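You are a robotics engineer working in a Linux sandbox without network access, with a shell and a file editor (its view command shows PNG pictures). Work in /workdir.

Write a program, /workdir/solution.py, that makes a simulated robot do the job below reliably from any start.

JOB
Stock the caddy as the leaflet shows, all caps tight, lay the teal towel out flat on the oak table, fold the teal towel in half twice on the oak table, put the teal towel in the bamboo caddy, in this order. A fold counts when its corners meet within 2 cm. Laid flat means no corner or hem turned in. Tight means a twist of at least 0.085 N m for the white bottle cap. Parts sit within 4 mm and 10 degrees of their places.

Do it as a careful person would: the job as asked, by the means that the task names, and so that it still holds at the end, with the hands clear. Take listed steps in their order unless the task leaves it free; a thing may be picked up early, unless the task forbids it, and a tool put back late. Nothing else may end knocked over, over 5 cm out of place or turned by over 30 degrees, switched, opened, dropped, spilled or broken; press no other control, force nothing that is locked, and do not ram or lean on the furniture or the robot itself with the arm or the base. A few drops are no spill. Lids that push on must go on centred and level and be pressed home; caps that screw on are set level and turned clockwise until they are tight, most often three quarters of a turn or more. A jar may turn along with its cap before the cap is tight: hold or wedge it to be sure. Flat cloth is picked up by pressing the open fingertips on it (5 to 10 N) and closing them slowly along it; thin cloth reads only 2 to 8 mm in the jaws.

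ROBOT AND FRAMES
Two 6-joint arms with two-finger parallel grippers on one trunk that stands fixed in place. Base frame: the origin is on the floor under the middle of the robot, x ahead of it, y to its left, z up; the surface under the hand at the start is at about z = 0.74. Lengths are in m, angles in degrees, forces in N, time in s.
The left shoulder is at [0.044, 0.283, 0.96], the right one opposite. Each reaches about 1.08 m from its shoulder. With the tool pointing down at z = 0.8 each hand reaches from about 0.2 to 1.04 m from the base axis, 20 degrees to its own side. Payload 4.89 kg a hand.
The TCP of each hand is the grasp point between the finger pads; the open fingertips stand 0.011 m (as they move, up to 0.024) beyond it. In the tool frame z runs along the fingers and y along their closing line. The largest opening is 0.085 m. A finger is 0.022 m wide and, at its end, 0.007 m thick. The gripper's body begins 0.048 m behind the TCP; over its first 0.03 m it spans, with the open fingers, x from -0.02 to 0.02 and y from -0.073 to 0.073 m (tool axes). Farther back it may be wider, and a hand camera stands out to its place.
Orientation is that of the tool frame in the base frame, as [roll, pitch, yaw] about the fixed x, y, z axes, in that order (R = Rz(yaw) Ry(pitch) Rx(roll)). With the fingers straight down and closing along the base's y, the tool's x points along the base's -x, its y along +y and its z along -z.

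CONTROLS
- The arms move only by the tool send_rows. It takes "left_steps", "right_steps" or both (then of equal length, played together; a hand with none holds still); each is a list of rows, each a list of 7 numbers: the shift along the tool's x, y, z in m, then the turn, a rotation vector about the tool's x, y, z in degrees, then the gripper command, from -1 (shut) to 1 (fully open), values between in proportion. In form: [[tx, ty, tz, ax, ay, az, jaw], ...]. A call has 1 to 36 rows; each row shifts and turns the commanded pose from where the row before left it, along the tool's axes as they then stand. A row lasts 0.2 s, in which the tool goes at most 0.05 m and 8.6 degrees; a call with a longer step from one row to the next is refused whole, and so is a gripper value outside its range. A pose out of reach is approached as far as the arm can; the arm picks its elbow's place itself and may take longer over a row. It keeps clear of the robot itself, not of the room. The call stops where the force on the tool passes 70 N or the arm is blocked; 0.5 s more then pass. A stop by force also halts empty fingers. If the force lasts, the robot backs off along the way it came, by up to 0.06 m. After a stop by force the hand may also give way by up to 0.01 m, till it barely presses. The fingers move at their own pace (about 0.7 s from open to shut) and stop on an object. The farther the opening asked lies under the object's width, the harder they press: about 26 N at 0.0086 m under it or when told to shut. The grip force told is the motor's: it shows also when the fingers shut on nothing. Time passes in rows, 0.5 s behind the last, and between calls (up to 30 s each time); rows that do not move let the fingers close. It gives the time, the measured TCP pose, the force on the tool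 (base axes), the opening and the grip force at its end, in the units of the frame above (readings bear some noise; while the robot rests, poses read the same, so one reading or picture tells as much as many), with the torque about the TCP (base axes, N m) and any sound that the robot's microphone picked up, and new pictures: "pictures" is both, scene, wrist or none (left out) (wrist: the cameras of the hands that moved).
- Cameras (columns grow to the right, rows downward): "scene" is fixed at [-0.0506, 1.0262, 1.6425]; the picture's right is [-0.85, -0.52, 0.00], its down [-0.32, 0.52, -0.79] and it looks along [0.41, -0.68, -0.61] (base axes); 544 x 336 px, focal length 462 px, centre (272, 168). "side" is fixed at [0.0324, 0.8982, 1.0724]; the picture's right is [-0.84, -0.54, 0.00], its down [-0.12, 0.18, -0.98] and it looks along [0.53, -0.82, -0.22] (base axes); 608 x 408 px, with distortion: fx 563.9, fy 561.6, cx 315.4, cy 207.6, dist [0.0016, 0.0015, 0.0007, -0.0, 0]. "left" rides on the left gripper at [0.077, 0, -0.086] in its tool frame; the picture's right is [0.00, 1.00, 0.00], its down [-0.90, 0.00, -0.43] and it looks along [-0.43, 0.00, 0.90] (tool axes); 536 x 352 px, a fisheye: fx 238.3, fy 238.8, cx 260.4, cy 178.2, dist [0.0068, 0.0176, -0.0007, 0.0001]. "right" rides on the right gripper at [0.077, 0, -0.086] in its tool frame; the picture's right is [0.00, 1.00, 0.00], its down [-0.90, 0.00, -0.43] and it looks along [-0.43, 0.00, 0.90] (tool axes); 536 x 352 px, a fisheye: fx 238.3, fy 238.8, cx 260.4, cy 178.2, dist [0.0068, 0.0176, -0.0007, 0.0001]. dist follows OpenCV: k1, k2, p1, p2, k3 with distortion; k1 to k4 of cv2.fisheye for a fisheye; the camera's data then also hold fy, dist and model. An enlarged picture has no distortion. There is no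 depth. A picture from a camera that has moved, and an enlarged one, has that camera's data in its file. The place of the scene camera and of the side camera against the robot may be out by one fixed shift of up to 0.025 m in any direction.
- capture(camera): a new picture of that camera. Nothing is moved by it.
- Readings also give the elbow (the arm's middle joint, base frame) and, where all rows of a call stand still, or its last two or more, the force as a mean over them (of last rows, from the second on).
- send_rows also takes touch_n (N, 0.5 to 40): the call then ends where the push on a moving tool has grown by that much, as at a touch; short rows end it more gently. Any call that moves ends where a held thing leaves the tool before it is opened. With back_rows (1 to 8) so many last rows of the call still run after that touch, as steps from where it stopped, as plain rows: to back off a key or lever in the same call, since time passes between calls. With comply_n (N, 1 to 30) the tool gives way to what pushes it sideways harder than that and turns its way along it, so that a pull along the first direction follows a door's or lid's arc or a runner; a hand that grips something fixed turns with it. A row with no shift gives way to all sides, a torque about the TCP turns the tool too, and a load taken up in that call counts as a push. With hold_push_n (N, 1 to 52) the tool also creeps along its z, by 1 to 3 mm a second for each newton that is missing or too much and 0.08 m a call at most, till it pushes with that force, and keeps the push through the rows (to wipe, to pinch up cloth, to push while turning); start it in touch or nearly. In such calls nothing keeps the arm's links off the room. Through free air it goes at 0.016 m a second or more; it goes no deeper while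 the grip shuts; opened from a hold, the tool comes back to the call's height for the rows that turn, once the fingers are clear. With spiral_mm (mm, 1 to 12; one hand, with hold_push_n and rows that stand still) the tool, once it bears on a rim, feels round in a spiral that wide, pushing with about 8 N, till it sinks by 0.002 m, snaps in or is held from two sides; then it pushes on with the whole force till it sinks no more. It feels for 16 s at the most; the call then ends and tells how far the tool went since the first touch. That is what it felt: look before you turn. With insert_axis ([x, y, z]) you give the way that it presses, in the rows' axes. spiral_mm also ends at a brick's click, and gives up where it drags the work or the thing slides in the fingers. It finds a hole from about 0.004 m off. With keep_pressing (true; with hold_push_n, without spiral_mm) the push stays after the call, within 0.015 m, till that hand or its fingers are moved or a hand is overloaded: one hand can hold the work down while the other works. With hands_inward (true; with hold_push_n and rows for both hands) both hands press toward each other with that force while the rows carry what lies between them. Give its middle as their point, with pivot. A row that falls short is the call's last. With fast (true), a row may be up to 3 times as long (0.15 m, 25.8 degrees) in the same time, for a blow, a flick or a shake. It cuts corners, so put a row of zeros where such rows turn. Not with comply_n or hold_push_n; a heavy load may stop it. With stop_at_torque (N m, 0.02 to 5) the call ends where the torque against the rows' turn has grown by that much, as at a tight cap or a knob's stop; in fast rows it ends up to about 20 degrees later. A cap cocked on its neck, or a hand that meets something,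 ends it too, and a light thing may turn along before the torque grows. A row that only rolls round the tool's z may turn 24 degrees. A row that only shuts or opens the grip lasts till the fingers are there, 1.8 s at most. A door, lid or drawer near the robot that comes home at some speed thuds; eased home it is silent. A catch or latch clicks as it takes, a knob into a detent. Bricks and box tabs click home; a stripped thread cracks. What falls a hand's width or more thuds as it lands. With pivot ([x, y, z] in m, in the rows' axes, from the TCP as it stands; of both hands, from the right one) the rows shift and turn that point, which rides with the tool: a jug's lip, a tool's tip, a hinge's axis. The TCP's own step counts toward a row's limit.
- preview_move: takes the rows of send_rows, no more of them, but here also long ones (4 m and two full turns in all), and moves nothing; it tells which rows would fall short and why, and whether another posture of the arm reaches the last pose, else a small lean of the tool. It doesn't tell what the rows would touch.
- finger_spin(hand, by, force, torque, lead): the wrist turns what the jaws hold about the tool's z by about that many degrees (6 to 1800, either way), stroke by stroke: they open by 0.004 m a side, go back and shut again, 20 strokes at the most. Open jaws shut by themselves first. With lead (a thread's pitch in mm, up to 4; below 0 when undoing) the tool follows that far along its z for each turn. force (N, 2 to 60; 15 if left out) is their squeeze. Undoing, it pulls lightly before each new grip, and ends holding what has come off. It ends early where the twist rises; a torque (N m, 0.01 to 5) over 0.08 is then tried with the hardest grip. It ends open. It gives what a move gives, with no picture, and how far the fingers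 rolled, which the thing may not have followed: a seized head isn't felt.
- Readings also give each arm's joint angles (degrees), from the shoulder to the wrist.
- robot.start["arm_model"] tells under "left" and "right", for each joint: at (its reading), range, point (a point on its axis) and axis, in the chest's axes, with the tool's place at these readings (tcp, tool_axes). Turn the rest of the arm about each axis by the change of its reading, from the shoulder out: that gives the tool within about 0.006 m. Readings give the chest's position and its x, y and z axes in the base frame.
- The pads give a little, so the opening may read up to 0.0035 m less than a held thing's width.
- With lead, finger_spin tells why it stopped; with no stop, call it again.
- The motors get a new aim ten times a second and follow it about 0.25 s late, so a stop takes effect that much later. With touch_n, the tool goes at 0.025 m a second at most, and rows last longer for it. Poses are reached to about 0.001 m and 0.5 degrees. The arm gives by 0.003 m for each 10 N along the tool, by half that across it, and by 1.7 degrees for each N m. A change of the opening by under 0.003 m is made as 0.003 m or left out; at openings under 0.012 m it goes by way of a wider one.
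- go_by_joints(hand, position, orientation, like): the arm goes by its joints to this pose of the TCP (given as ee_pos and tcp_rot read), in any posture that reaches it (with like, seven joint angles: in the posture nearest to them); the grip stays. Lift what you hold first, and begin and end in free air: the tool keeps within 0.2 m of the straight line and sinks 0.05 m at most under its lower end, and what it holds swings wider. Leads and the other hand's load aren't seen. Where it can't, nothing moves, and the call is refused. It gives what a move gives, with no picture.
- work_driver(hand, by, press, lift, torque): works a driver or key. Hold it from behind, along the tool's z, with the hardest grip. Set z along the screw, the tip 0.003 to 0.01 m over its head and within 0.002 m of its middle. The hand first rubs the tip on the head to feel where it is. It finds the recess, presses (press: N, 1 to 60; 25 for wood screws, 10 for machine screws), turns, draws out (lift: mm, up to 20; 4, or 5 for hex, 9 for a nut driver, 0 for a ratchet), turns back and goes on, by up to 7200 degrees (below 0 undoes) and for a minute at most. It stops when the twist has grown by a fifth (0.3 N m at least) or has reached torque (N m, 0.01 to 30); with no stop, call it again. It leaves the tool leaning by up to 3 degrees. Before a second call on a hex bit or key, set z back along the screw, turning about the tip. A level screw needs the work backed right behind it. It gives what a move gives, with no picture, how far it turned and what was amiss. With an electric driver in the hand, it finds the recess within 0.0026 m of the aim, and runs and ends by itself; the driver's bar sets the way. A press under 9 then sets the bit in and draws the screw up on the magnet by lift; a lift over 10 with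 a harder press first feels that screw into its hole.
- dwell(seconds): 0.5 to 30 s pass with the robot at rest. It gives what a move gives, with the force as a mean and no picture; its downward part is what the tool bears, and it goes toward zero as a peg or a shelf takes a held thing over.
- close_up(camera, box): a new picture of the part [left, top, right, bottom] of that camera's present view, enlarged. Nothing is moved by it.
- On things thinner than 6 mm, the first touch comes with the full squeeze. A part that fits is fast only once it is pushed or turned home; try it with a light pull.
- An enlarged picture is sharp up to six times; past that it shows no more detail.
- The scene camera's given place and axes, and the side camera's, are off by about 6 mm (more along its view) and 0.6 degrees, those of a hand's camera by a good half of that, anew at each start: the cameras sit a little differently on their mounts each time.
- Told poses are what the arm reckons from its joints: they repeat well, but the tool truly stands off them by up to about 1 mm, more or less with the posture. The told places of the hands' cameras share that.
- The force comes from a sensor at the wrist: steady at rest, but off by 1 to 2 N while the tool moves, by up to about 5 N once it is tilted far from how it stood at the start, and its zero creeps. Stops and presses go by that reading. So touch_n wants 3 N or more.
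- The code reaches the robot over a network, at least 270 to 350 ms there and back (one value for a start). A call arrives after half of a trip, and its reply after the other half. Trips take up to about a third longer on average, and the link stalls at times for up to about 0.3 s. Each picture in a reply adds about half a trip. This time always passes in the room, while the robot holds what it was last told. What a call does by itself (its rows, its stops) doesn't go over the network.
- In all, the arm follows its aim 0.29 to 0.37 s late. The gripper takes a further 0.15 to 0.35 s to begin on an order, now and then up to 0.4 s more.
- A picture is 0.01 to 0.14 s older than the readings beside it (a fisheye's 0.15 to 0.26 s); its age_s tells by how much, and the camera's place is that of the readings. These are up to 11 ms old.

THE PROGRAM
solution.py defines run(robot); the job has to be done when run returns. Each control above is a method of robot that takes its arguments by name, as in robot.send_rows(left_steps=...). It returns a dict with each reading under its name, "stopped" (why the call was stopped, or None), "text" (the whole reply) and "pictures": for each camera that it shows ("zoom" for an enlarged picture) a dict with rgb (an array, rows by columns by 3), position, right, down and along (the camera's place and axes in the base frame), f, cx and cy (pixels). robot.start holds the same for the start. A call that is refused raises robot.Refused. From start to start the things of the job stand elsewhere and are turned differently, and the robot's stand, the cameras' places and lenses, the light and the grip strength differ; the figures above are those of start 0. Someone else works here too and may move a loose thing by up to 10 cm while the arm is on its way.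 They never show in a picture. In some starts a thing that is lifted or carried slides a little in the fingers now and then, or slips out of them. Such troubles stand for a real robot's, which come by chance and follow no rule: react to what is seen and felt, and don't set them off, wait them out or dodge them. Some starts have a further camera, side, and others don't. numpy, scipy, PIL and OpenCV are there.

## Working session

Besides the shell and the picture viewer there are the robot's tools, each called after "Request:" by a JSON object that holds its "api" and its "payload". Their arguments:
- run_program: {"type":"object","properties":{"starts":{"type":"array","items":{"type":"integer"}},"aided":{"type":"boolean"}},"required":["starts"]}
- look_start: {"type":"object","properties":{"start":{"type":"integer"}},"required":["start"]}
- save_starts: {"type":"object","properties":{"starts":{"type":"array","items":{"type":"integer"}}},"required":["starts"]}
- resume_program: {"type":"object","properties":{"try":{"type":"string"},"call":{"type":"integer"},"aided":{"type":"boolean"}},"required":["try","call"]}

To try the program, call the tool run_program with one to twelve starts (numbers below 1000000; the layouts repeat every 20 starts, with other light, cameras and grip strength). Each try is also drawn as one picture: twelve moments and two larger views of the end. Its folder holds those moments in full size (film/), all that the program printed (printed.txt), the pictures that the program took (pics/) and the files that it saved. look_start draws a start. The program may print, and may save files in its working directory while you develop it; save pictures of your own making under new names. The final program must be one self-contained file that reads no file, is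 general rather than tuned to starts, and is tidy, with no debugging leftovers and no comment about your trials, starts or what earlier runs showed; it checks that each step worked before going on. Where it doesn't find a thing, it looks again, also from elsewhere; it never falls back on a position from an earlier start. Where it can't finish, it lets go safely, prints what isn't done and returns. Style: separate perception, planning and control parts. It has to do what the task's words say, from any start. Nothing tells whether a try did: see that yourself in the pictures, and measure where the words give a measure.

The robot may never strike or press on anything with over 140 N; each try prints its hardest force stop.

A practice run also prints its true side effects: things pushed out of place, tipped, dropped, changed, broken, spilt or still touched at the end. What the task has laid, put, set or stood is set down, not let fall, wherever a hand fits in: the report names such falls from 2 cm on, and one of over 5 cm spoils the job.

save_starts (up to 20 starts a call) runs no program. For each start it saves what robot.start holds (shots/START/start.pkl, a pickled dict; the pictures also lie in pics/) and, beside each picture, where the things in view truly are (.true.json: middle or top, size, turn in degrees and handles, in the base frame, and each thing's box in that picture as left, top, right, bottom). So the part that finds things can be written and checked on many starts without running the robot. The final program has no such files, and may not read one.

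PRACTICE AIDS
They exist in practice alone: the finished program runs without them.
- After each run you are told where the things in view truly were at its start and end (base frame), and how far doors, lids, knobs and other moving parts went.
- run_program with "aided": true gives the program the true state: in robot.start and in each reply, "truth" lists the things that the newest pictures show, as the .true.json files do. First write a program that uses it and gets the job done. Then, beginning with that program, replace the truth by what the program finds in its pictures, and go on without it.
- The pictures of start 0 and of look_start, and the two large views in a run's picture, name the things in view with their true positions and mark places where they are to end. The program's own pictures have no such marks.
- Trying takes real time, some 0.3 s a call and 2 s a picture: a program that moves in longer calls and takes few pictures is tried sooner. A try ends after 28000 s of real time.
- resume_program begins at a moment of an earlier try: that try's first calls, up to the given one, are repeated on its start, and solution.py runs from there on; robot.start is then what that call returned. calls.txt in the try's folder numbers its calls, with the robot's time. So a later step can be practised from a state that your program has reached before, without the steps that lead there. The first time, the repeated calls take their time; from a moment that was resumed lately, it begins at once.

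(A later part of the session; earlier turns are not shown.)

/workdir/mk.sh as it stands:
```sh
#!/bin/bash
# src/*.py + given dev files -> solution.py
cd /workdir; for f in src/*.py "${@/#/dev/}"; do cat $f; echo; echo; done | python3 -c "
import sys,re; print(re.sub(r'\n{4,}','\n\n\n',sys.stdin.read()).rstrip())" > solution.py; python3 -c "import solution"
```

```bash
cd /workdir && cat dev/dbg.py
```

```text
import builtins, time as _time, pickle as _pickle
np.set_printoptions(precision=4, suppress=True, linewidth=200)
_LOG=[None]; _TRUTH={}; _VIEWS=[]; _T0=_time.time()
_N={'brush':'face brush','jar':'cotton pad jar','bottle':'micellar water bottle','cover':'brush cover','lid':'bamboo jar lid','cap':'white bottle cap'}
def log(*a):
    if _LOG[0] is None: _LOG[0]=open('log.txt','a')
    builtins.print(*a,file=_LOG[0],flush=True)
def print(*a): log('PRINT',*a); builtins.print(*a)
class _Robot:
    def __init__(s,r): s.r=r; s.start=r.start; s.Refused=r.Refused; s.n=0; s._truth(r.start)
    def _truth(s,rep):
        for t in rep.get('truth',[]) or []: _TRUTH[t['name']+('_top' if 'top' in t else '')]=t
    def __getattr__(s,name):
        def call(**k):
            rep=getattr(s.r,name)(**k); s.n+=1; s._truth(rep)
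            if name=='preview_move':
                if 'fall short' in rep['text']: log(s.n,'preview',rep['text'][:160].replace('\n',' '))
            elif name=='capture': log(s.n,'look',k['camera'])
            elif name!='close_up':
                hs=[h for h in('left','right') if h+'_steps' in k or k.get('hand')==h]
                o=' '.join(f'{a}={v}' for a,v in k.items() if 'steps' not in a and a!='pictures')
                log(s.n,'t%.0f'%rep['t'],*[f"{h[0]} {np.array(rep[h+'_ee_pos'])} y{wrap(rep[h+'_tcp_rot'][2]-180):.0f} F{rep[h+'_ft_force']} T{rep[h+'_wrist_torque'][2]} w{rep[h+'_grip_width']} g{rep[h+'_gripper_force']}" for h in hs],o,'STOP:'+rep['stopped'][:110] if rep['stopped'] else '',
                    *[l[:150] for l in rep['text'].split('\n') if l and not l.startswith(('left','right','t:','chest','stopped'))])
            return rep
        return call
def _wrap(owner,name,after=None,before=None):
    f=getattr(owner,name) if isinstance(owner,type) else globals()[name]
    def g(*a,**k):
        if before: before(*a,**k)
        r=f(*a,**k)
        if after: after(r,*a,**k)
        return r
    setattr(owner,name,g) if isinstance(owner,type) else globals().__setitem__(name,g)
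def _tp(part):
    t=_TRUTH.get(_N[part.name]); return (np.array(t['centre']),t['tilt']) if t else (np.zeros(3),0)
def _keep(r,rig,hand): _VIEWS.append((rig.robot.n,hand,r.picture,r.tool_pos,r.tool_rot,r.opening,r.mount.lever,r.mount.error.copy(),list(rig.state.get('truth',[]) or [])))
_wrap(Rig,'look',_keep)
def _hold(r,view,hold,*a):
    c,tilt=_tp(hold.part); tc=(c-view.tool_pos)@view.tool_rot; up=downward(0,r.pitch).T@vec(0,0,hold.part.height/2)
    log('   HOLD',hold.part.name,'in',(hold.foot*1000).round(1),'fit',(r.foot*1000).round(1),'p%.1f'%r.pitch,'centre',((r.foot+up)*1000).round(1),'true',(tc*1000).round(1),tilt,'like %.2f'%hold_likeness(view,r))
_wrap(None,'fit_hold',_hold)
def _refit(r,s,view,part,*a):
    f=s.scene.feet[part]; log('   PART',part.name,f,'moved %.4f'%r,'err',((f-_tp(part)[0])[:2]*1000).round(1),'like',likeness(view,part,f,s.scene.others(part)))
_wrap(Stocker,'refit_part',_refit)
def _cad(r,views,*a,**k):
    t=_TRUTH.get('bamboo caddy',dict(centre=[0,0,0],yaw=0)); log('   CADDY err',((r[0].middle-t['centre'][:2])*1000).round(1),'%.1f'%wrap(r[0].yaw-90-t['yaw']),'share %.2f'%r[1],(views[0].mount.error*1000).round(1) if k.get('calibrate') else '')
_wrap(None,'fit_caddy',_cad)
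def _sp(r,views,part,*a,**k): log('   SEARCH',part.name,len(views),[('%.2f'%m,f[:2].round(3).tolist()) for m,f in r[:2]])
_wrap(None,'search_part',_sp)
def _fp(r,views,part,foot,window,standing=()):
    if foot[2]>TABLE_Z+0.005: log('   INCADDY',part.name,r,'err',((r-_tp(part)[0])[:2]*1000).round(1),'like',likeness(views[0],part,r,standing))
_wrap(None,'fit_part',_fp)
def _rel(r,s):
    s.rig.look('left'); b,c=[_TRUTH.get(_N[k],dict(yaw=0,foot_top_z=0)) for k in('bottle','cap')]; log('   CAPREL',b['yaw'],wrap(c['yaw']-b['yaw']),c['foot_top_z'])
_wrap(Stocker,'tighten_cap',_rel)
for _n in('stand','push_on','screw_on','recover','set_aside'): _wrap(Stocker,_n,before=lambda s,*a,_n=_n:log('==',_n,*[p.name for p in a]))
_wrap(Stocker,'press_top',lambda r,*a:log('   PROUD %.4f'%r))
_wrap(Stocker,'choose_grasp',lambda r,*a:log('   GRASP',r))
_wrap(None,'carrying_height',lambda r,*a:log('   CARRY %.3f'%r))
def _tc():
    t=_TRUTH.get('teal towel'); return (np.array(t['own_corners']),t['lies_open']) if t else (np.zeros((4,3)),0)
_PIC=[]
def _outl(r,o,view,middle,half,z):
    c,lo=_tc(); g=Grid.around(middle,min(half,0.27),0.0015); im=np.ascontiguousarray(view.sample(at_height(g.xy,z))[::-1,::-1].clip(0,255).astype(np.uint8))
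    h=min(half,0.27); px=lambda p:(int(round((middle[1]+h-p[1])/0.0015)),int(round((middle[0]+h-p[0])/0.0015)))
    for p in c: cv2.circle(im,px(p),2,(255,255,0),-1)
    for k in o.corners: cv2.putText(im,'%.1f'%k.doubt,px(k.point),0,0.4,(0,0,0),1)
    cv2.putText(im,'%.2f/%.2f'%(o.area/0.09,lo),(4,14),0,0.5,(255,255,255),1)
    _PIC.append((im,px)); cv2.imwrite('o%02d.png'%len(_PIC),im[...,::-1])
    log('   OUTLINE',len(_PIC),'area %.3f'%(o.area/0.09),'open',lo,'whole',o.whole,'flat',o.flat_corners() is not None,c.tolist())
_wrap(Outline,'__init__',_outl)
def _pin(s,pinches,*a,**k):
    if not _PIC: return
    im,px=_PIC[-1]
    for h,p in pinches.items():
        d=p.opening/2*heading(p.yaw+90); cv2.line(im,px(p.point-d),px(p.point+d),(255,0,0) if h=='right' else (0,0,255),2)
    cv2.imwrite('o%02d.png'%len(_PIC),im[...,::-1])
_wrap(TowelHandler,'pinch',before=_pin)
for _n in('pull','spread','recover','fold_first','fold_second','stow','fetch','shake_out'):
    if hasattr(TowelHandler,_n): _wrap(TowelHandler,_n,before=lambda s,*a,_n=_n:log('==',_n,a[-1] if _n in('pull','spread') else ''))
def _spread(c): return max(dist(a[:2],b[:2]) for a in c for b in c)
_mm=lambda x:str((np.array(x)*1000).round().astype(int).tolist()).replace(' ','')
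_H=[None]
_wrap(TowelHandler,'__init__',lambda r,s,*a:_H.__setitem__(0,s))
def _fits(r,f,o,b):
    s=_H[0]; c,_=_tc(); sides=dist(b,np.roll(b,-1,0)); tail=['box',_mm(sides),'f%.2f r%.3f'%(o.area/sides[::2].mean()/sides[1::2].mean(),o.roughness),'ok' if r else 'NO']
    if f is STRIP:
        L,R=c[_ID[:2]],c[_ID[2:]]; tag='FOLD1'; log('  ',tag,'L',_mm(L[1]-L[0]),'R',_mm(R[1]-R[0]),*tail)
    else:
        tag='FOLD2' if f is SQUARE else 'STOW'; c=c[np.array(_ID)[[0,1,3,2]]]; way=unit(b[0]+b[1]-b[2]-b[3])
        log('  ',tag,'spread %.0f/%.0f'%(1000*_spread(c),1000*max(dist(a,b) for a in c for b in c)),_mm(np.c_[(c[1:,:2]-c[0,:2])@np.array([-left_of(way),way]).T,c[1:,2]-c[0,2]]),*tail,
            *(['mid',_mm((b.mean(0)-s.scene.caddy.place(TRAY[0]))@s.scene.caddy.axes.T)] if tag!='FOLD2' else []))
    _zoom(s,b,tag)
_wrap(Fold,'fits',_fits)
def _pl(r,s,hand,pinch,layers,*a): log('   LAYERS',layers,r,_W[0],a)
_W=[0]; _wrap(TowelHandler,'pinch',lambda r,s,p,*a,**k:_W.__setitem__(0,[(s.rig.width(h),s.rig.squeeze(h)) for h in p])); _wrap(TowelHandler,'pinch_layers',_pl)
def _hang(r,s,hands):
    if _HANG[0] and s.rig.position('left')[2]>TABLE_Z+0.15:
        _HANG[0]=0; s.rig.look('right'); c,_=_tc(); L,R=c[_ID[:2]],c[_ID[2:]]; log('   HANG',_mm(c[_ID,2]-TABLE_Z))
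def _pinched(r,s,p,*a,**k):
    if _HANG[0] and len(p)==2:
        o=[]
        for h,ids in(('left',_ID[:2]),('right',_ID[2:])):
            v=s.rig.look(h); c,_=_tc(); o.append(_mm(c[ids,0]-s.rig.position(h)[0]))
        log('   PINCHED',*o,_W[0],'regrip',_RG[0]); _RG[0]=0
 _RG=[0]; _wrap(Rig,'grip',lambda r,s,h,o,**k:_RG.__setitem__(0,_RG[0]+(o==0.02)*(_HANG[0])))
_HANG=[0];  _wrap(TowelHandler,'fold_first',before=lambda *a:_HANG.__setitem__(0,1))
def _zoom(s,b,tag):
    v=_LAST[0]; p=v.project(at_height(b,TABLE_Z+0.015)); lo=np.maximum(p.min(0)-15,0); hi=np.minimum(p.max(0)+15,(535,351))
    try: z=s.rig.robot.close_up(camera=_CAM[0],box=[int(x) for x in(*lo,*hi)])['pictures']['zoom']
    except Exception as e: log('zoom',e); return
    cv2.imwrite('z%s_%d.png'%(tag,len(_PIC)),z['rgb'][...,::-1]); _VIEWS.append((s.rig.robot.n,'zoom'+tag,z,v.tool_pos,v.tool_rot,v.opening,v.mount.lever,v.mount.error.copy(),list(_TRUTH.values())))
_LAST=[None]; _ID=[0,1,2,3]
def _ids(s,seen):
    c,_=_tc(); log('   FLAT err',_mm([p-c[dist(c[:,:2],p).argmin(),:2] for p in seen]),'sides',_mm(dist(seen,np.roll(seen,-1,0)))); o=np.argsort(-c[:,1]).reshape(2,2); _ID[:]=[int(k) for h in o for k in h[np.argsort(-c[h,0])]]
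_wrap(TowelHandler,'fold_first',before=_ids)
_CAM=['right']; _wrap(Rig,'look',lambda r,rig,h:(_LAST.__setitem__(0,r),_CAM.__setitem__(0,h)))
_wrap(None,'corner_near',lambda r,v,e,*a:log('   CORNER',r,'vs expected',((r-e)*1000).round(),'vs true',min((((r-c[:2])*1000).round().tolist() for c in _tc()[0]),key=np.linalg.norm)))
_wrap(None,'work_spot',lambda r,*a:log('   SPOT',r))
_wrap(None,'spreading_options',lambda r,*a:log('   OPTS',[('%.2f'%c,w) for c,p,w in r[:4]]))
_CL=[1,None]
def _clear(rig,paths,*a,**k):
    if _H[0] is None: return
    sc=_H[0].scene
    for h,ps in paths.items():
        p0,ax=rig.position(h),rig.axes(h)
        for p,a_ in ps:
            p=p0 if p is None else p; ax=ax if a_ is None else a_
            for t in(0.5,1):
                pts=p0+t*(p-p0)+hand_points(rig.aims[h])@ax.T
                c=min(np.hypot(np.maximum(dist(pts[:,:2],f[:2])-q.radius,0),np.maximum(pts[:,2]-f[2]-q.height,0)).min() for q,f in sc.others())
                if c<_CL[0]: _CL[:]=[c,(rig.robot.n,h,p.round(3))]
            p0=p
_wrap(Rig,'try_move',before=_clear)
_run=run
def run(robot):
    try: _run(_Robot(robot))
    except Exception:
        import traceback; log(traceback.format_exc()); builtins.print(traceback.format_exc()[-300:])
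    finally:
        _pickle.dump(_VIEWS,open('views.pkl','wb')); log('   CLEAR %.3f'%_CL[0],_CL[1]); log('real %.0f s'%(_time.time()-_T0))
        for k,t in _TRUTH.items():
            if k in _N.values(): log('END',k,t['centre'],t['tilt'],t['foot_top_z'])
```

```bash
cd /workdir && sed -i 's/^ _RG=\[0\];/_RG=[0];/' dev/dbg.py && ./mk.sh dbg.py && echo BUILD_OK && cat src/a_head.py src/b_see.py
```

```text
BUILD_OK
"""Stock the caddy, then flatten the teal towel, fold it twice and lay it in the caddy's tray.

The file has five parts: what is known about the things, perception, planning, control, and the
job's steps, which tie the others together. Lengths are in m, angles in degrees, forces in N.
"""
import copy
import itertools
from dataclasses import dataclass, field

import cv2
import numpy as np
from scipy import ndimage
from scipy.spatial.transform import Rotation

# ======================================================================================
# The things of the job
# ======================================================================================

TABLE_Z = 0.74
CADDY_TOP_Z = TABLE_Z + 0.032
CADDY_FLOOR_Z = TABLE_Z + 0.010
TOWEL_SIDE = 0.30

# Rectangles (middle, half sizes) in the caddy's frame, whose x runs from the tray to the pockets.
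CADDY_BODY = ((0.0, 0.0), (0.145, 0.105))
TRAY = ((-0.040, 0.0), (0.097, 0.097))
POCKETS = {
    "brush": ((0.105, -0.070), (0.0132, 0.0132)),
    "jar": ((0.105, 0.0), (0.0302, 0.0302)),
    "bottle": ((0.105, 0.066), (0.0232, 0.0232)),
}


@dataclass(frozen=True)
class Part:
    """A solid of revolution that stands on its foot."""
    name: str
    profile: tuple       # (radius, height) from the foot to the top
    rims: tuple          # which points of the profile are sharp rims
    face: int            # which of them bounds the face that shows from above
    tint: tuple          # that face's log(G/R) and log(B/G)
    grip_height: float   # of the grasp point over the foot
    grip_width: float

    @property
    def tinted(self):
        """Whether its flanks stand out from wood by their colour."""
        return self.name in ("brush", "bottle", "cover")

    @property
    def height(self):
        return self.profile[-1][1]

    @property
    def radius(self):
        return max(radius for radius, _ in self.profile)


BRUSH = Part("brush", ((0.011, 0.0), (0.011, 0.045), (0.0095, 0.060), (0.013, 0.077), (0.0108, 0.077),
                       (0.0108, 0.092), (0.008, 0.094)), (0, 3, 4, 5), 5, (-0.05, -0.07), 0.060, 0.025)
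JAR = Part("jar", ((0.028, 0.0), (0.028, 0.059), (0.0255, 0.059), (0.0255, 0.0655), (0.0233, 0.0665)),
           (0, 1, 3, 4), 4, (-0.03, -0.05), 0.055, 0.056)
BOTTLE = Part("bottle", ((0.021, 0.0), (0.021, 0.079), (0.009, 0.091), (0.009, 0.102)),
              (0, 1, 2, 3), 1, (0.25, 0.08), 0.068, 0.042)
COVER = Part("cover", ((0.014, 0.0), (0.0138, 0.025), (0.011, 0.027)), (0, 1), 1, (-0.48, 0.13), 0.030, 0.028)
LID = Part("lid", ((0.029, 0.0), (0.0288, 0.014)), (0, 1), 1, (-0.21, -0.35), 0.0225, 0.058)
CAP = Part("cap", ((0.0125, 0.0), (0.0125, 0.018)), (0, 1), 1, (-0.03, -0.04), 0.0265, 0.025)

BODIES = (BRUSH, JAR, BOTTLE)
CLOSURES = (COVER, LID, CAP)
# The body that each closure goes on, and the height of its foot over that body's when it is home.
SEATS = {COVER: (BRUSH, 0.075), LID: (JAR, 0.058), CAP: (BOTTLE, 0.090)}
CAP_TWIST = 0.14      # N m at the wrist: a margin over the 0.085 that counts as tight


class Setback(Exception):
    """A step did not go as it should."""


# ======================================================================================
# Geometry
# ======================================================================================

def vec(*items):
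    return np.hstack(items).astype(float)


def unit(v):
    return v / (np.linalg.norm(v, axis=-1, keepdims=True) + 1e-12)


def dist(a, b):
    return np.linalg.norm(np.subtract(a, b), axis=-1)


def cross2(a, b):
    return a[..., 0] * b[..., 1] - a[..., 1] * b[..., 0]


def left_of(d):
    return np.stack([-d[..., 1], d[..., 0]], -1)


def heading(degrees):
    return np.stack([np.cos(np.radians(degrees)), np.sin(np.radians(degrees))], -1)


def bearing(d):
    return np.degrees(np.arctan2(d[..., 1], d[..., 0]))


def wrap(degrees, period=360):
    return (degrees + period / 2) % period - period / 2


def at_height(xy, z):
    xy = np.asarray(xy, float)
    return np.concatenate([xy[..., :2], np.full(xy.shape[:-1] + (1,), float(z))], -1)


def turn(axis, degrees):
    return Rotation.from_rotvec(np.multiply(axis, degrees), degrees=True).as_matrix()


def downward(yaw=0.0, pitch=0.0):
    """Tool axes with the fingers down; at yaw 0 they close along y, with the camera nearest the robot."""
    return turn((0, 0, 1), yaw) @ turn((0, 1, 0), pitch) @ np.diag([-1.0, 1.0, -1.0])


def yaw_of(axes):
    return wrap(bearing(axes[:2, 1]) - 90)


def tip_length(opening):
    """How far the fingertips stand beyond the grasp point."""
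    return 0.024 - 0.013 * (opening / 0.085) ** 2.5


class Grid:
    """Square cells over a rectangle of the base frame's x-y plane; rows run along x."""

    def __init__(self, low, high, cell):
        self.low, self.cell = vec(low), cell
        axes = [np.arange(a, b + cell / 2, cell) for a, b in zip(low, high)]
        self.xy = np.stack(np.meshgrid(*axes, indexing="ij"), -1)
        self.shape = self.xy.shape[:2]

    @classmethod
    def around(cls, middle, half, cell):
        return cls(vec(middle[:2]) - half, vec(middle[:2]) + half, cell)

    def read(self, values, xy):
        """The values at these places; outside, those of the nearest cell."""
        index = np.clip(np.rint((xy - self.low) / self.cell).astype(int), 0, np.subtract(self.shape, 1))
        return values[index[..., 0], index[..., 1]]

    def offsets(self, radius):
        """The offsets of a square kernel's cells from its middle."""
        steps = np.arange(-int(radius / self.cell) - 1, int(radius / self.cell) + 2) * self.cell
        return np.stack(np.meshgrid(steps, steps, indexing="ij"), -1)

    def ring_mean(self, values, inner, outer):
        r = np.linalg.norm(self.offsets(outer), axis=-1)
        kernel = ((r >= inner) & (r <= outer)).astype(np.float32)
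        return cv2.filter2D(values.astype(np.float32), -1, kernel / kernel.sum())


@dataclass
class Caddy:
    middle: np.ndarray
    yaw: float

    @property
    def axes(self):
        return np.array([heading(self.yaw), heading(self.yaw + 90)])

    def place(self, local):
        return self.middle + np.asarray(local) @ self.axes

    def pocket(self, part):
        return self.place(POCKETS[part.name][0])

    def gap(self, xy):
        """The distance of these places from the caddy's outside, 0 within it."""
        local = np.abs((xy - self.middle) @ self.axes.T)
        return np.linalg.norm(np.maximum(local - CADDY_BODY[1], 0), axis=-1)


@dataclass
class Hold:
    """How a part sits in the hand: its foot in the tool's frame, and the tool's pitch that sets it upright."""
    part: Part
    foot: np.ndarray
    pitch: float

    def pose_for(self, foot, yaw):
        axes = downward(yaw, self.pitch)
        return foot - axes @ self.foot, axes


# ======================================================================================
# Perception: pictures
# ======================================================================================

OAK_TINT = np.array([-0.22, -0.33])   # log(G/R), log(B/G) of the table top in neutral light


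def ramp(value, zero, one):
    return np.clip((value - zero) / (one - zero), 0.0, 1.0)


def picture_axes(picture):
    axes = np.array([picture["right"], picture["down"], picture["along"]], float).T
    return Rotation.from_matrix(axes).as_matrix()


class Mount:
    """Where a hand's camera sits: as told, and its error (shift, turn), both in the camera's axes."""

    def __init__(self, picture, tool_pos):
        self.lever = (np.asarray(picture["position"], float) - tool_pos) @ picture_axes(picture)
        self.error = np.zeros(6)


class View:
    """A hand camera's picture, placed by the tool's pose and the camera's mount."""

    def __init__(self, picture, tool_pos, tool_rot, opening, mount, cast=None):
        self.picture, self.mount, self.told_axes = picture, mount, picture_axes(picture)
        self.tool_pos, self.tool_rot, self.opening = tool_pos, tool_rot, opening
        self.fisheye = picture.get("model") == "fisheye"
        rgb = picture["rgb"].astype(np.float32)
        self.rgb = cv2.GaussianBlur(rgb, (0, 0), 0.6 if self.fisheye else 1.2)
        self.cast = self._colour_cast() if cast is None else cast

    def _colour_cast(self):
        log = np.log(self.rgb[::4, ::4].reshape(-1, 3) + 4)
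        tint = np.diff(log[log[:, 1] > 4.0], axis=1) - OAK_TINT
        cast = np.zeros(2)
        for window in (0.16, 0.10, 0.07):
            wood = tint[np.linalg.norm(tint - cast, axis=1) < window]
            if len(wood) > 200:
                cast = np.median(wood, axis=0)
        return cast

    @property
    def position(self):
        return self.tool_pos + self.told_axes @ (self.mount.lever + self.mount.error[:3])

    def with_tool_at(self, position, axes):
        """This picture as if taken from another pose; what the hand holds looks the same from there."""
        view = copy.copy(self)
        view.told_axes = axes @ self.tool_rot.T @ self.told_axes
        view.tool_pos, view.tool_rot = position, axes
        return view

    def project(self, points):
        axes = self.told_axes @ Rotation.from_rotvec(self.mount.error[3:]).as_matrix()
        x, y, z = np.moveaxis((points - self.position) @ axes, -1, 0)
        lens = self.picture
        if self.fisheye:
            r = np.hypot(x, y) + 1e-12
            angle = np.arctan2(r, z)
            scale = angle * np.polyval([*lens["dist"][::-1], 1.0], angle ** 2) / r
        else:
            scale = 1 / np.maximum(z, 1e-6)
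        return np.stack([lens["f"] * x * scale + lens["cx"] - 0.5,
                         lens.get("fy", lens["f"]) * y * scale + lens["cy"] - 0.5], -1)

    def pixel_size(self, points):
        """The length that the finest detail of the picture spans at these points."""
        return dist(points, self.position) / self.picture["f"] * (1.0 if self.fisheye else 2.0)

    def sees(self, points):
        """Whether the points are in the picture and not behind the hand's own fingers."""
        pixel = self.project(points)
        size = np.array(self.rgb.shape[1::-1])
        seen = np.all((pixel > 3) & (pixel < size - 4), axis=-1)
        if self.fisheye:
            seen &= dist(pixel, size / 2) < 0.47 * size[0]
        eye = (self.position - self.tool_pos) @ self.tool_rot
        ray = (points - self.position) @ self.tool_rot
        for side in (0.012, -0.012):
            share = (side - eye[0]) / np.minimum(ray[..., 0], -1e-9)
            outward = np.abs(eye[1] + share * ray[..., 1]) - self.opening / 2
            back = tip_length(self.opening) + 0.003 - (eye[2] + share * ray[..., 2])
            finger = (outward > -0.003) & (back > 0) & (outward < 0.014 + 1.2 * back)
            seen &= ~((share < 1) & (finger | (back > 0.07)))
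        return seen

    def sample(self, points):
        pixel = self.project(points).astype(np.float32)
        flat = pixel.reshape(-1, 2)
        flat = np.pad(flat, ((0, -len(flat) % 1024), (0, 0))).reshape(-1, 1024, 2)
        rgb = cv2.remap(self.rgb, flat, None, cv2.INTER_LINEAR, borderMode=cv2.BORDER_REPLICATE)
        return rgb.reshape(-1, 3)[:pixel.size // 2].reshape(pixel.shape[:-1] + (3,))

    def tint(self, rgb):
        return np.diff(np.log(rgb + 4), axis=-1) - self.cast

    def contrast(self, points, normals):
        """The colour steps against the normals at points (places, trials, 3), as shares of each place's brightness."""
        step = normals * self.pixel_size(points)[..., None]
        inner, outer = self.sample(points - step), self.sample(points + step)
        return (inner - outer) / (0.5 * (inner + outer).mean((1, 2), keepdims=True) + 20)


# ======================================================================================
# Perception: the caddy, and the cameras' mounts
# ======================================================================================

def robust_fit(misfit, values, scale, pull):
    """Least squares that discounts errors beyond `scale`; `pull` draws each value toward zero."""
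    for _ in range(4):
        error = misfit(values)
        slopes = np.stack([(misfit(values + step) - error) * 100 for step in np.eye(len(values)) / 100], -1)
        weighted = slopes.T / (1 + (error / scale) ** 2)
        stiffness = weighted @ slopes + np.diag(pull + 1e-6)
        values = values - np.linalg.solve(stiffness, weighted @ error + pull * values)
    return values


def caddy_edges(spacing):
    """Points on the borders of the caddy's top face, and the directions in which that face ends."""
    points, normals = [], []
    for (middle, half), sense in [(CADDY_BODY, 1), (TRAY, -1)] + [(p, -1) for p in POCKETS.values()]:
        for side in np.array([(1, 0), (0, 1), (-1, 0), (0, -1)], float):
            span = abs(left_of(side) @ half) - 0.004
            for along in np.linspace(-span, span, max(3, int(2 * span / spacing))):
                points.append(middle + side * half + along * left_of(side))
                normals.append(sense * side)
    return np.array(points), np.array(normals)


def search_caddy(views, grid):
    """The caddy's rough pose: where the brightness steps at its height match its edges best."""
    slope, count = np.zeros(grid.shape + (2,)), np.zeros(grid.shape)
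    points = at_height(grid.xy, CADDY_TOP_Z)
    for view in views:
        rgb = view.sample(points)
        tint = view.tint(rgb) - OAK_TINT
        wooden = ndimage.binary_erosion((tint[..., 1] < 0.12) & (np.abs(tint[..., 0]) < 0.25), iterations=2)
        shade = np.log(rgb.mean(-1) + 10)
        steps = np.stack([ndimage.gaussian_filter(shade, 1.2, order=o) for o in ((1, 0), (0, 1))], -1)
        seen = view.sees(points)
        slope += np.clip(steps, -0.06, 0.06) * (seen & wooden)[..., None]
        count += seen
    slope = (slope / np.maximum(count, 1)[..., None]).astype(np.float32)
    edge_points, edge_normals = caddy_edges(0.004)
    reach = int(0.185 / grid.cell)
    best_score, best = -1.0, None
    for yaw in np.arange(-180, 180, 3.0):
        axes = Caddy(np.zeros(2), yaw).axes
        cells = np.rint(edge_points @ axes / grid.cell).astype(int) + reach
        kernel = np.zeros((2 * reach + 1, 2 * reach + 1, 2), np.float32)
        np.add.at(kernel, tuple(cells.T), -edge_normals @ axes)
        score = sum(cv2.filter2D(slope[..., k], -1, kernel[..., k], borderType=cv2.BORDER_CONSTANT)
                    for k in (0, 1))
        if score.max() > best_score:
            best_score, best = score.max(), Caddy(grid.xy.reshape(-1, 2)[score.argmax()], yaw)
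    return best


def measure_caddy_edges(view, caddy, window, standing):
    """Edges found near those of the model: model points, pixels, picture normals and weights."""
    local, outward = caddy_edges(0.004)
    points = at_height(caddy.place(local), CADDY_TOP_Z)
    normals = at_height(outward @ caddy.axes, 0)
    seen = view.sees(points - window * normals) & view.sees(points + window * normals)
    for part, foot in standing:
        seen &= ~hidden_by(part, foot, view.position, points, margin=0.004)
    shifts = np.linspace(-window, window, 41)
    line = points[:, None] + shifts[:, None] * normals[:, None]
    step = view.contrast(line, normals[:, None]).mean(-1)
    peak = step.argmax(1)
    strength = step.max(1)
    good = seen & (peak > 0) & (peak < len(shifts) - 1) & (strength > 0.04)
    crest = np.maximum(step - 0.8 * strength[:, None], 0) * (np.abs(np.arange(41) - peak[:, None]) <= 6)
    found = points + normals * (crest @ shifts / (crest.sum(1) + 1e-9))[:, None]
    pixels = view.project(found)
    across = left_of(unit(view.project(found + 0.001 * np.cross(normals, (0, 0, 1))) - pixels))
    return local[good], pixels[good], across[good], ramp(strength[good], 0.0, 0.2), seen.sum()


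def fit_caddy(views, caddy, standing=(), calibrate=False, windows=(0.006, 0.003, 0.002)):
    """Refines the caddy's pose and, if asked, the camera's mount. Also gives the share of edges that fit."""
    mount = views[0].mount
    prior = np.array([0.004, 0.004, 0.006, 0.007, 0.007, 0.007])

    def apply(values):
        if calibrate:
            mount.error = values[3:] * prior
        return Caddy(values[:2] / 100, values[2])

    def misfit(values):
        trial = apply(values)
        errors = [weight * np.sum((view.project(at_height(trial.place(local), CADDY_TOP_Z)) - pixels) * across, -1)
                  for view, (local, pixels, across, weight, _) in zip(views, edges)]
        return np.concatenate(errors)

    values = vec(caddy.middle * 100, caddy.yaw, mount.error / prior if calibrate else [])
    for window in windows:
        edges = [measure_caddy_edges(view, apply(values), window, standing) for view in views]
        if sum(len(found[0]) for found in edges) < 20:
            return caddy, 0.0
        values = robust_fit(misfit, values, scale=0.4, pull=vec(0, 0, 0, np.full(len(values) - 3, 1.0)))
    share = np.sum(np.abs(misfit(values)) < 0.6) / sum(found[-1] for found in edges)
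    return apply(values), share
```

```bash
cd /workdir && cat src/c_parts.py src/d_table.py src/e_towel.py src/f_plan.py
```

```text
# ======================================================================================
# Perception: the parts
# ======================================================================================

def hidden_by(part, foot, eye, points, margin=0.0):
    """Whether the upright part, grown by the margin, stands between the eye and the points."""
    radii, heights = np.array(part.profile).T
    levels = np.linspace(0, part.height, 40)
    share = (foot[2] + levels - eye[2]) / (points[:, 2:] - eye[2])
    crossing = eye[:2] + share[..., None] * (points[:, None, :2] - eye[:2])
    return np.any((share < 0.998) & (dist(crossing, foot[:2]) < np.interp(levels, heights, radii) + margin), axis=1)


def part_edges(part, foot, eye):
    """Points on the visible rims and flanks of the upright part, and the directions across them."""
    toward, reach = bearing(eye[:2] - foot[:2]), dist(eye[:2], foot[:2])
    points, tangents, outward = [], [], []
    for radius, height in [part.profile[k] for k in part.rims]:
        radial = heading(np.arange(0, 360, 7.5))
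        points += list(at_height(radius * radial, height))
        tangents += list(at_height(left_of(radial), 0))
        outward += list(at_height(radial, 0))
    for (r0, z0), (r1, z1) in zip(part.profile, part.profile[1:]):
        for z in np.arange(z0 + 0.0015, z1 - 0.001, 0.002):
            flare = (r1 - r0) / (z1 - z0)
            radius = r0 + flare * (z - z0)
            cosine = (radius + flare * (eye[2] - foot[2] - z)) / reach
            if abs(cosine) < 1:
                for radial in heading(toward + np.degrees(np.arccos(cosine)) * np.array([-1, 1])):
                    points.append(vec(radius * radial, z))
                    tangents.append(vec(flare * radial, 1))
                    outward.append(vec(radial, 0))
    points = foot + np.array(points)
    normals = unit(np.cross(tangents, points - eye))
    normals *= np.sign(np.sum(normals * outward, -1, keepdims=True))
    visible = ~hidden_by(part, foot, eye, points, margin=-0.0004)
    return points[visible], normals[visible]


def seen_edges(view, part, foot, standing):
    points, normals = part_edges(part, foot, view.position)
    seen = view.sees(points)
    for other, other_foot in standing:
        seen &= ~hidden_by(other, other_foot, view.position, points, margin=0.002)
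    return points[seen], normals[seen]


def edge_support(view, points, normals, shifts):
    """For each shift of an outline, the sum of the edge strengths along it."""
    if not len(points):
        return np.zeros(len(shifts))
    step = np.linalg.norm(view.contrast(points[:, None] + shifts, normals[:, None]), axis=-1)
    return np.sum(step / (step.max(1, keepdims=True) + 0.12), axis=0)


def colour_match(view, part, rgb):
    tolerance = 0.07 + 0.2 * np.hypot(*part.tint)
    return ramp(dist(view.tint(rgb), part.tint), 1.6 * tolerance, 0.8 * tolerance) * (rgb.max(-1) > 25)


def agreement(steps, floor):
    """How far the steps across an outline all point the same way, from 0 to 1."""
    return np.linalg.norm(np.mean(steps / (np.linalg.norm(steps, axis=-1, keepdims=True) + floor), axis=0))


def likeness(view, part, foot, standing=(), least=0.6):
    """How well the picture shows the part at this place, from 0 to 1; None where that place is hidden."""
    radius, height = part.profile[part.face]
    radial = at_height(heading(np.arange(0, 360, 10)), 0)
    rim, face = (foot + vec(0, 0, height) + share * radius * radial for share in (1.0, 0.6))
    seen = view.sees(rim)
    for other, other_foot in standing:
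        seen &= ~hidden_by(other, other_foot, view.position, rim)
    points, normals = seen_edges(view, part, foot, standing)
    if seen.mean() < least or len(points) < 20:
        return None
    pixel = normals * view.pixel_size(points)[:, None]
    steps = view.contrast(points[:, None] + np.arange(-3, 4)[:, None] * pixel[:, None], normals[:, None])
    strength = np.linalg.norm(steps, axis=-1)
    crest = strength[:, 2:5].max(1)
    edges = np.mean(ramp(crest, 0.03, 0.09) * ramp(crest / (strength.max(1) + 1e-6), 0.6, 0.95))
    closed = agreement(view.contrast(rim[seen, None], radial[seen, None])[:, 0], 0.04)
    beyond = 2 * (points + 0.0015 * normals) - view.position
    outer = ~hidden_by(part, foot, view.position, beyond)
    if part.tinted and outer.sum() > 10:
        inside, outside = (view.tint(view.sample((points + k * pixel)[outer])) for k in (-2, 2))
        closed = max(closed, agreement(inside - outside, 0.03))
    return np.sqrt(edges * colour_match(view, part, view.sample(face[seen])).mean()) * closed


def fit_part(views, part, foot, window, standing=()):
    """The part's foot, within the window round a guess, that the pictures' edges support best."""
    for half, cells in ((window, 8), (window / 4, 5), (window / 16, 4)):
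        shifts = at_height(Grid.around((0, 0), half, half / cells).xy.reshape(-1, 2), 0)
        support = sum(edge_support(view, *seen_edges(view, part, foot, standing), shifts) for view in views)
        foot = foot + shifts[support.argmax()] * (support.max() > 0)
    return foot


def fit_hold(view, hold, shift, tilt):
    """The held part's seat in the jaws, which may have slid along the pads or turned between them."""
    origin = np.zeros(3)
    for share in (1.0, 0.3, 0.08):
        steps = np.linspace(-share, share, 11)
        upright = view.with_tool_at(*hold.pose_for(origin, 0))
        points, normals = seen_edges(upright, hold.part, origin, ())
        trials = [Hold(hold.part, (hold.foot + shift * vec(x, 0, z)) @ turn((0, 1, 0), tilt * t), hold.pitch + tilt * t)
                  for t in (steps if tilt else (0,)) for x in steps for z in steps]
        local = (points @ upright.tool_rot)
        moved = np.stack([upright.tool_pos + (trial.foot + local @ turn((0, 1, 0), trial.pitch - hold.pitch))
                          @ upright.tool_rot.T for trial in trials], 1)
        hold = trials[edge_support(upright, points, normals, moved - points[:, None]).argmax()]
    return hold


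def hold_likeness(view, hold):
    return likeness(view.with_tool_at(*hold.pose_for(np.zeros(3), 0)), hold.part, np.zeros(3), least=0.25) or 0.0


def face_response(view, part, grid, foot_z):
    """How much each cell looks like the middle of the part's top face, and whether the view can tell."""
    radius, height = part.profile[part.face]
    points = at_height(grid.xy, foot_z + height)
    rgb = view.sample(points)
    log = np.log(rgb + 20)
    slopes = [ndimage.gaussian_filter(log, (0.8, 0.8, 0), order=order) for order in ((1, 0, 0), (0, 1, 0))]
    size = np.sqrt(sum((slope ** 2).sum(-1, keepdims=True) for slope in slopes)) + 0.04
    offsets = grid.offsets(radius + grid.cell)
    ring = np.maximum(0, 1 - np.abs(np.linalg.norm(offsets, axis=-1) - radius) / grid.cell)
    kernel = (unit(offsets) * ring[..., None] / ring.sum()).astype(np.float32)
    rim = np.linalg.norm(sum(cv2.filter2D(slopes[k] / size, -1, kernel[..., k]) for k in (0, 1)), axis=-1)
    colour = grid.ring_mean(colour_match(view, part, rgb), 0, 0.75 * radius)
    return rim * colour, grid.ring_mean(view.sees(points), 0, radius) > 0.8


def search_part(views, part, grid, allowed, standing=(), foot_z=TABLE_Z):
    """Places where the part may stand, with their likeness, the best first."""
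    responses, seen = map(np.array, zip(*(face_response(view, part, grid, foot_z) for view in views)))
    score = allowed * (responses * seen).sum(0) / (seen.sum(0) + 0.5)
    found = []
    for _ in range(6):
        xy = grid.xy.reshape(-1, 2)[score.argmax()]
        if score.max() > 0.05:
            score[dist(grid.xy, xy) < 0.015] = 0
            foot = fit_part(views, part, at_height(xy, foot_z), 0.004, standing)
            marks = [m for m in (likeness(view, part, foot, standing) for view in views) if m is not None]
            found.append((sum(marks) / max(len(marks), min(len(views), 1.5)), foot))
    return sorted(found, key=lambda item: -item[0])
# ======================================================================================
# Perception: the free table
# ======================================================================================

def towel_coloured(view, rgb):
    green, blue = np.moveaxis(view.tint(rgb), -1, 0)
    return (green > 0.14) & (blue < 0.04 + 0.05 * green) & (blue > -0.3) & (rgb.max(-1) > 20)


def largest_region(mask):
    labels, count = ndimage.label(mask)
    return labels == 1 + np.argmax(np.bincount(labels.ravel(), minlength=2)[1:]) if count else mask


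class TableMap:
    """Where the table top is, and where other things stand on it. Wood and the towel count as free."""

    def __init__(self, views, ignore):
        self.grid = grid = Grid((0.05, -0.95), (1.15, 0.90), 0.005)
        points = at_height(grid.xy, TABLE_Z)
        bare, soft, count = np.zeros((3,) + grid.shape)
        for view in views:
            rgb, seen = view.sample(points), view.sees(points)
            tint = view.tint(rgb)
            depth = tint @ OAK_TINT / (OAK_TINT @ OAK_TINT)
            wood = seen & (depth > 0.55) & (depth < 1.4) & (np.abs(cross2(tint, unit(OAK_TINT))) < 0.08)
            if wood.any():
                bare += wood & (rgb[..., 1] > 0.45 * np.median(rgb[wood, 1]))
            soft += seen & towel_coloured(view, rgb)
            count += seen
        free = (bare > 0.34 * count) | ndimage.binary_dilation(soft > 0.5 * count, iterations=2)
        for part, foot in ignore:
            free |= dist(grid.xy, foot[:2]) < part.radius + 0.3 * part.height + 0.01
        free = largest_region(ndimage.binary_opening(ndimage.median_filter(free, 3), iterations=2))
        hull = cv2.convexHull(np.argwhere(free)[:, ::-1].astype(np.int32))
        top = cv2.fillConvexPoly(np.zeros(grid.shape, np.uint8), hull, 1) > 0
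        self.edge_gap = ndimage.distance_transform_edt(top) * grid.cell - 0.012
        behind = grid.xy[..., 0] > grid.xy[top, 0].mean()
        taken = ndimage.binary_opening((top | behind) & ~free, iterations=2)
        self.thing_gap = ndimage.distance_transform_edt(~taken) * grid.cell
        # Heights are unknown: a thing is taken to rise as steeply as a standing leaflet.
        inside = ndimage.distance_transform_edt(taken, sampling=(1, 3)) * grid.cell
        self.heights = TABLE_Z + taken * np.minimum(0.015 + 2.8 * inside, 0.27)
# ======================================================================================
# Perception: the towel
# ======================================================================================

@dataclass
class Corner:
    """A bend of the towel's outline, where two lines along it meet."""
    index: int
    point: np.ndarray
    doubt: float   # 0 for a sharp right angle between straight hems; about 1 and more for a mere bulge


def fitted_line(points):
    middle = points.mean(0)
    direction = np.linalg.svd(points - middle, full_matrices=False)[2][0]
    return middle, direction * np.sign(direction @ (points[-1] - points[0]))


def crossing(line, other):
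    return line[0] + line[1] * cross2(other[0] - line[0], other[1]) / (cross2(line[1], other[1]) + 1e-9)


class Outline:
    """The towel's outline from above, anticlockwise.

    `whole` tells whether all of it was in view; `roughness` is high where hems or ridges show well inside it.
    """
    spacing = 0.002

    def __init__(self, view, middle, half, z):
        grid = Grid.around(middle, half, 0.001)
        cells = at_height(grid.xy, z)
        seen = view.sees(cells)
        rgb = view.sample(cells)
        mask = largest_region(ndimage.binary_opening(seen & towel_coloured(view, rgb), iterations=2))
        if mask.sum() < 500:
            raise Setback("the towel is not in view")
        self.whole = not np.any(mask & ~ndimage.binary_erosion(seen, iterations=4))
        contours, _ = cv2.findContours(mask.T.astype(np.uint8), cv2.RETR_EXTERNAL, cv2.CHAIN_APPROX_NONE)
        loop = ndimage.gaussian_filter1d(grid.low + contours[0][::-1, 0] * grid.cell, 1.5, axis=0, mode="wrap")
        along = vec(0, np.cumsum(dist(loop[1:], loop[:-1])))
        steps = np.arange(0, along[-1], self.spacing)
        self.points = np.stack([np.interp(steps, along, axis) for axis in loop.T], -1)
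        self.middle = grid.xy[mask].mean(0)
        depth = ndimage.distance_transform_edt(ndimage.binary_fill_holes(mask)) * grid.cell
        inner = depth >= min(0.025, depth.max() / 2)
        shade = np.log(rgb[..., 1:].mean(-1) + 5)
        lines = np.abs(ndimage.gaussian_filter(shade, 1.5) - ndimage.gaussian_filter(shade, 4))
        self.inner, self.roughness = grid.xy[inner][::50], np.percentile(lines[inner], 97)
        self.area = cross2(self.points, np.roll(self.points, -1, 0)).sum() / 2
        self.corners = self._corners()

    def stretch(self, index, start, end):
        """The points between these distances along the outline from a given one, in that order."""
        count = int(abs(end - start) / self.spacing) + 1
        return self.points[np.rint(index + np.linspace(start, end, count) / self.spacing).astype(int) % len(self.points)]

    def turning(self, near, far):
        """At each point, the angle by which the outline turns between stretches before and behind it."""
        near, far = round(near / self.spacing), round(far / self.spacing)
        before = np.roll(self.points, near, 0) - np.roll(self.points, far, 0)
        behind = np.roll(self.points, -far, 0) - np.roll(self.points, -near, 0)
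        return wrap(bearing(behind) - bearing(before))

    def _corners(self):
        bend, close, wide = self.turning(0, 0.024), self.turning(0.004, 0.016), self.turning(0.006, 0.036)
        corners = []
        for index in np.flatnonzero((bend > 35) & (bend >= ndimage.maximum_filter1d(bend, 21, mode="wrap"))):
            point = crossing(*(fitted_line(self.stretch(index, 0.006 * way, 0.030 * way)) for way in (-1, 1)))
            blunt = dist(point, self.points[index])
            doubt = (abs(close[index] - 88) + abs(wide[index] - 90)) / 60 + ramp(blunt, 0.004, 0.012) / 2
            corners.append(Corner(index, point if blunt < 0.006 else self.points[index], doubt))
        return corners

    def flat_corners(self):
        """The four corners if the towel lies flat, with nothing turned in; else None."""
        corners = sorted(sorted(self.corners, key=lambda c: c.doubt)[:4], key=lambda c: c.index)
        points = np.array([corner.point for corner in corners])
        if len(corners) < 4 or max(corner.doubt for corner in corners) > 0.5 or self.area < 0.94 * TOWEL_SIDE ** 2:
            return None
        return points if dist(points, np.roll(points, 1, 0)).min() > 0.95 * TOWEL_SIDE else None

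    def box(self, toward):
        """The corners of a folded towel, where lines along its four sides meet, anticlockwise.

        The side from the first to the second corner faces most nearly the given way.
        """
        angle = cv2.minAreaRect(self.points.astype(np.float32) * 1000)[2]
        lines = []
        for normal in heading(bearing(toward) + wrap(angle - bearing(toward), 90) + np.arange(-90, 270, 90)):
            out, along = self.points @ normal, self.points @ left_of(normal)
            share = (along - along.min()) / np.ptp(along)
            lines.append(fitted_line(self.points[(out > out.mean()) & (np.abs(share - 0.5) < 0.35)]))
        return np.array([crossing(lines[k], lines[(k + 1) % 4]) for k in range(4)])


@dataclass(frozen=True)
class Fold:
    """What the towel's outline is like when a fold has come out right."""
    name: str
    thickness: float
    width: tuple     # least and most
    length: tuple

    def fits(self, outline, box):
        sides = dist(box, np.roll(box, -1, 0))
        limits = np.array([self.width, self.length] * 2)
        filled = outline.area / (sides[::2].mean() * sides[1::2].mean())
        return (outline.whole and outline.roughness < 0.032 and 0.95 < filled < 1.06
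                and np.all((limits[:, 0] < sides) & (sides < limits[:, 1])))


STRIP = Fold("first fold", 0.01, (0.135, 0.160), (0.280, 0.315))
SQUARE = Fold("second fold", 0.02, (0.135, 0.170), (0.128, 0.168))
STOWED = Fold("folded towel in the tray", 0.03, (0.135, 0.170), (0.125, 0.168))


def corner_near(view, expected, outward, z):
    """The corner of the cloth that sticks out farthest this way, near where one is expected."""
    corners = [corner.point for corner in Outline(view, expected, 0.07, z).corners
               if dist(corner.point, expected) < 0.05]
    if not corners:
        raise Setback("a corner of the towel is not where it should be")
    return max(corners, key=lambda point: point @ outward)


def rough_towel_place(views):
    """Where most of the towel's colour shows on the table."""
    grid = Grid((0.15, -0.85), (1.0, 0.7), 0.005)
    cells = at_height(grid.xy, TABLE_Z + 0.01)
    votes = sum(view.sees(cells) * (towel_coloured(view, view.sample(cells)) - 0.5) for view in views)
    region = largest_region(ndimage.binary_opening(votes > 0, iterations=2))
    return grid.xy[region].mean(0) if region.sum() * grid.cell ** 2 > 0.006 else None
# ======================================================================================
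# Planning: the parts
# ======================================================================================

SHOULDERS = {"left": np.array([0.06, 0.42]), "right": np.array([0.06, -0.42])}
TRAVEL_Z = TABLE_Z + 0.17   # the empty hand clears everything on and in the caddy


@dataclass
class Scene:
    """What is known of the table. `feet` holds the parts that are not in the hand."""
    caddy: Caddy
    table: TableMap = None
    towel: np.ndarray = None
    feet: dict = field(default_factory=dict)

    def others(self, *parts):
        return [(part, foot) for part, foot in self.feet.items() if part not in parts]

    def in_caddy(self, part):
        return part in self.feet and self.caddy.gap(self.feet[part][:2]) == 0

    def clearance(self, points, skip=()):
        """The least gap between the points and the things, all but the parts in `skip`."""
        xy, z = points[..., :2], points[..., 2]
        grid = self.table.grid
        over_clutter = (z - grid.read(self.table.heights, xy)) / 3
        gaps = [np.hypot(self.caddy.gap(xy), np.maximum(z - CADDY_TOP_Z, 0)),
                np.maximum(grid.read(self.table.thing_gap, xy), over_clutter)]
        for part, foot in self.others(*skip):
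            aside = dist(xy, foot[:2]) - part.radius
            gaps.append(np.hypot(np.maximum(aside, 0), np.maximum(z - foot[2] - part.height, 0)))
        return np.min(gaps)


def hand_points(opening):
    """Points on the outside of the fingers, the gripper's body and the camera, in the tool's frame."""
    half, tip = opening / 2, tip_length(opening)
    knuckle = max(0.062, half + 0.031)
    sections = [(0.011, half + 0.008, tip), (0.011, half + 0.012, tip - 0.02), (0.013, half + 0.018, tip - 0.04),
                (0.02, knuckle, -0.048), (0.02, knuckle, -0.078), (0.02, 0.03, -0.05), (0.04, 0.04, -0.09),
                (0.05, 0.05, -0.2)]
    points = [(sx * x, sy * y, z) for x, y, z in sections for sx in (-1, 0, 1) for sy in (-1, 1)]
    points += [(x, y, -0.068) for x in (0.05, 0.075, 0.10) for y in (-0.025, 0, 0.025)]
    return np.array(points)


def approach_opening(part):
    return min(part.grip_width + 0.024, 0.084)


def grasp_pose(part, foot, yaw, pitch):
    """The tool's pose whose pads meet the part where an upright hand's would."""
    axes = downward(yaw, pitch)
    pad = tip_length(part.grip_width) - 0.008
    lift = part.grip_height - pad + 0.008 * np.sin(np.radians(pitch))
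    return foot + vec(0, 0, lift) - pad * axes[:, 2], axes


def grasp_options(scene, part, foot, pitch):
    """Yaws at which to take the part with this pitch, the roomiest and handiest first."""
    points = hand_points(approach_opening(part))
    handy = bearing(foot[:2] - SHOULDERS["left"]) if pitch else 0.0
    options = []
    for yaw in np.arange(-120, 121, 7.5):
        position, axes = grasp_pose(part, foot, yaw, pitch)
        room = scene.clearance(position + points @ axes.T, skip=(part,))
        if room > 0.002 and abs(wrap(yaw - handy)) <= (60 if pitch else 120):
            options.append((min(room, 0.022) - 0.006 * abs(wrap(yaw - handy)) / 90, yaw))
    return [yaw for _, yaw in sorted(options, reverse=True)]


def placing_yaw(scene, hold, foot, skip=()):
    """The yaw at which the hand has the most room to set the held part down there and let go."""
    points = hand_points(hold.part.grip_width + 0.014)

    def merit(yaw):
        position, axes = hold.pose_for(foot, yaw)
        return min(scene.clearance(position + points @ axes.T, skip), 0.022) - 0.002 * abs(yaw) / 90

    yaws = wrap(scene.caddy.yaw + np.arange(0, 360, 90.0))
    return max(yaws[np.abs(yaws) < 125], key=merit)


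def carrying_height(scene, hold, start, start_yaw, goal, goal_yaw):
    """The least height of its foot at which the held part and the hand pass over everything on their way."""
    hand = hand_points(hold.part.grip_width)
    rim = at_height(hold.part.radius * heading(np.arange(0, 360, 30)), 0)
    points = []
    for share in np.linspace(0, 1, 30):
        foot = at_height(start + share * (goal - start), 0)
        position, axes = hold.pose_for(foot, start_yaw + share * (goal_yaw - start_yaw))
        points += [position + hand @ axes.T, foot + rim]
    for height in np.arange(max(start[2], goal[2]) + 0.015, TABLE_Z + 0.135, 0.005):
        if scene.clearance(np.vstack(points) + vec(0, 0, height)) >= 0.0145:
            return height
    return TABLE_Z + 0.135


def spare_place(scene, part, near):
    """A free place on the table, well within the left hand's reach, to set the part down for a new grip."""
    grid = scene.table.grid
    room = np.min([scene.table.thing_gap, scene.table.edge_gap, scene.caddy.gap(grid.xy)]
                  + [dist(grid.xy, foot[:2]) - other.radius for other, foot in scene.others(part)], axis=0)
    reach = dist(grid.xy, SHOULDERS["left"])
    merit = np.minimum(room - part.radius, 0.05) - 0.05 * dist(grid.xy, near[:2])
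    merit[(reach < 0.33) | (reach > 0.7) | (grid.xy[..., 1] < -0.12)] = -1
    return at_height(grid.xy.reshape(-1, 2)[merit.argmax()], TABLE_Z)
```

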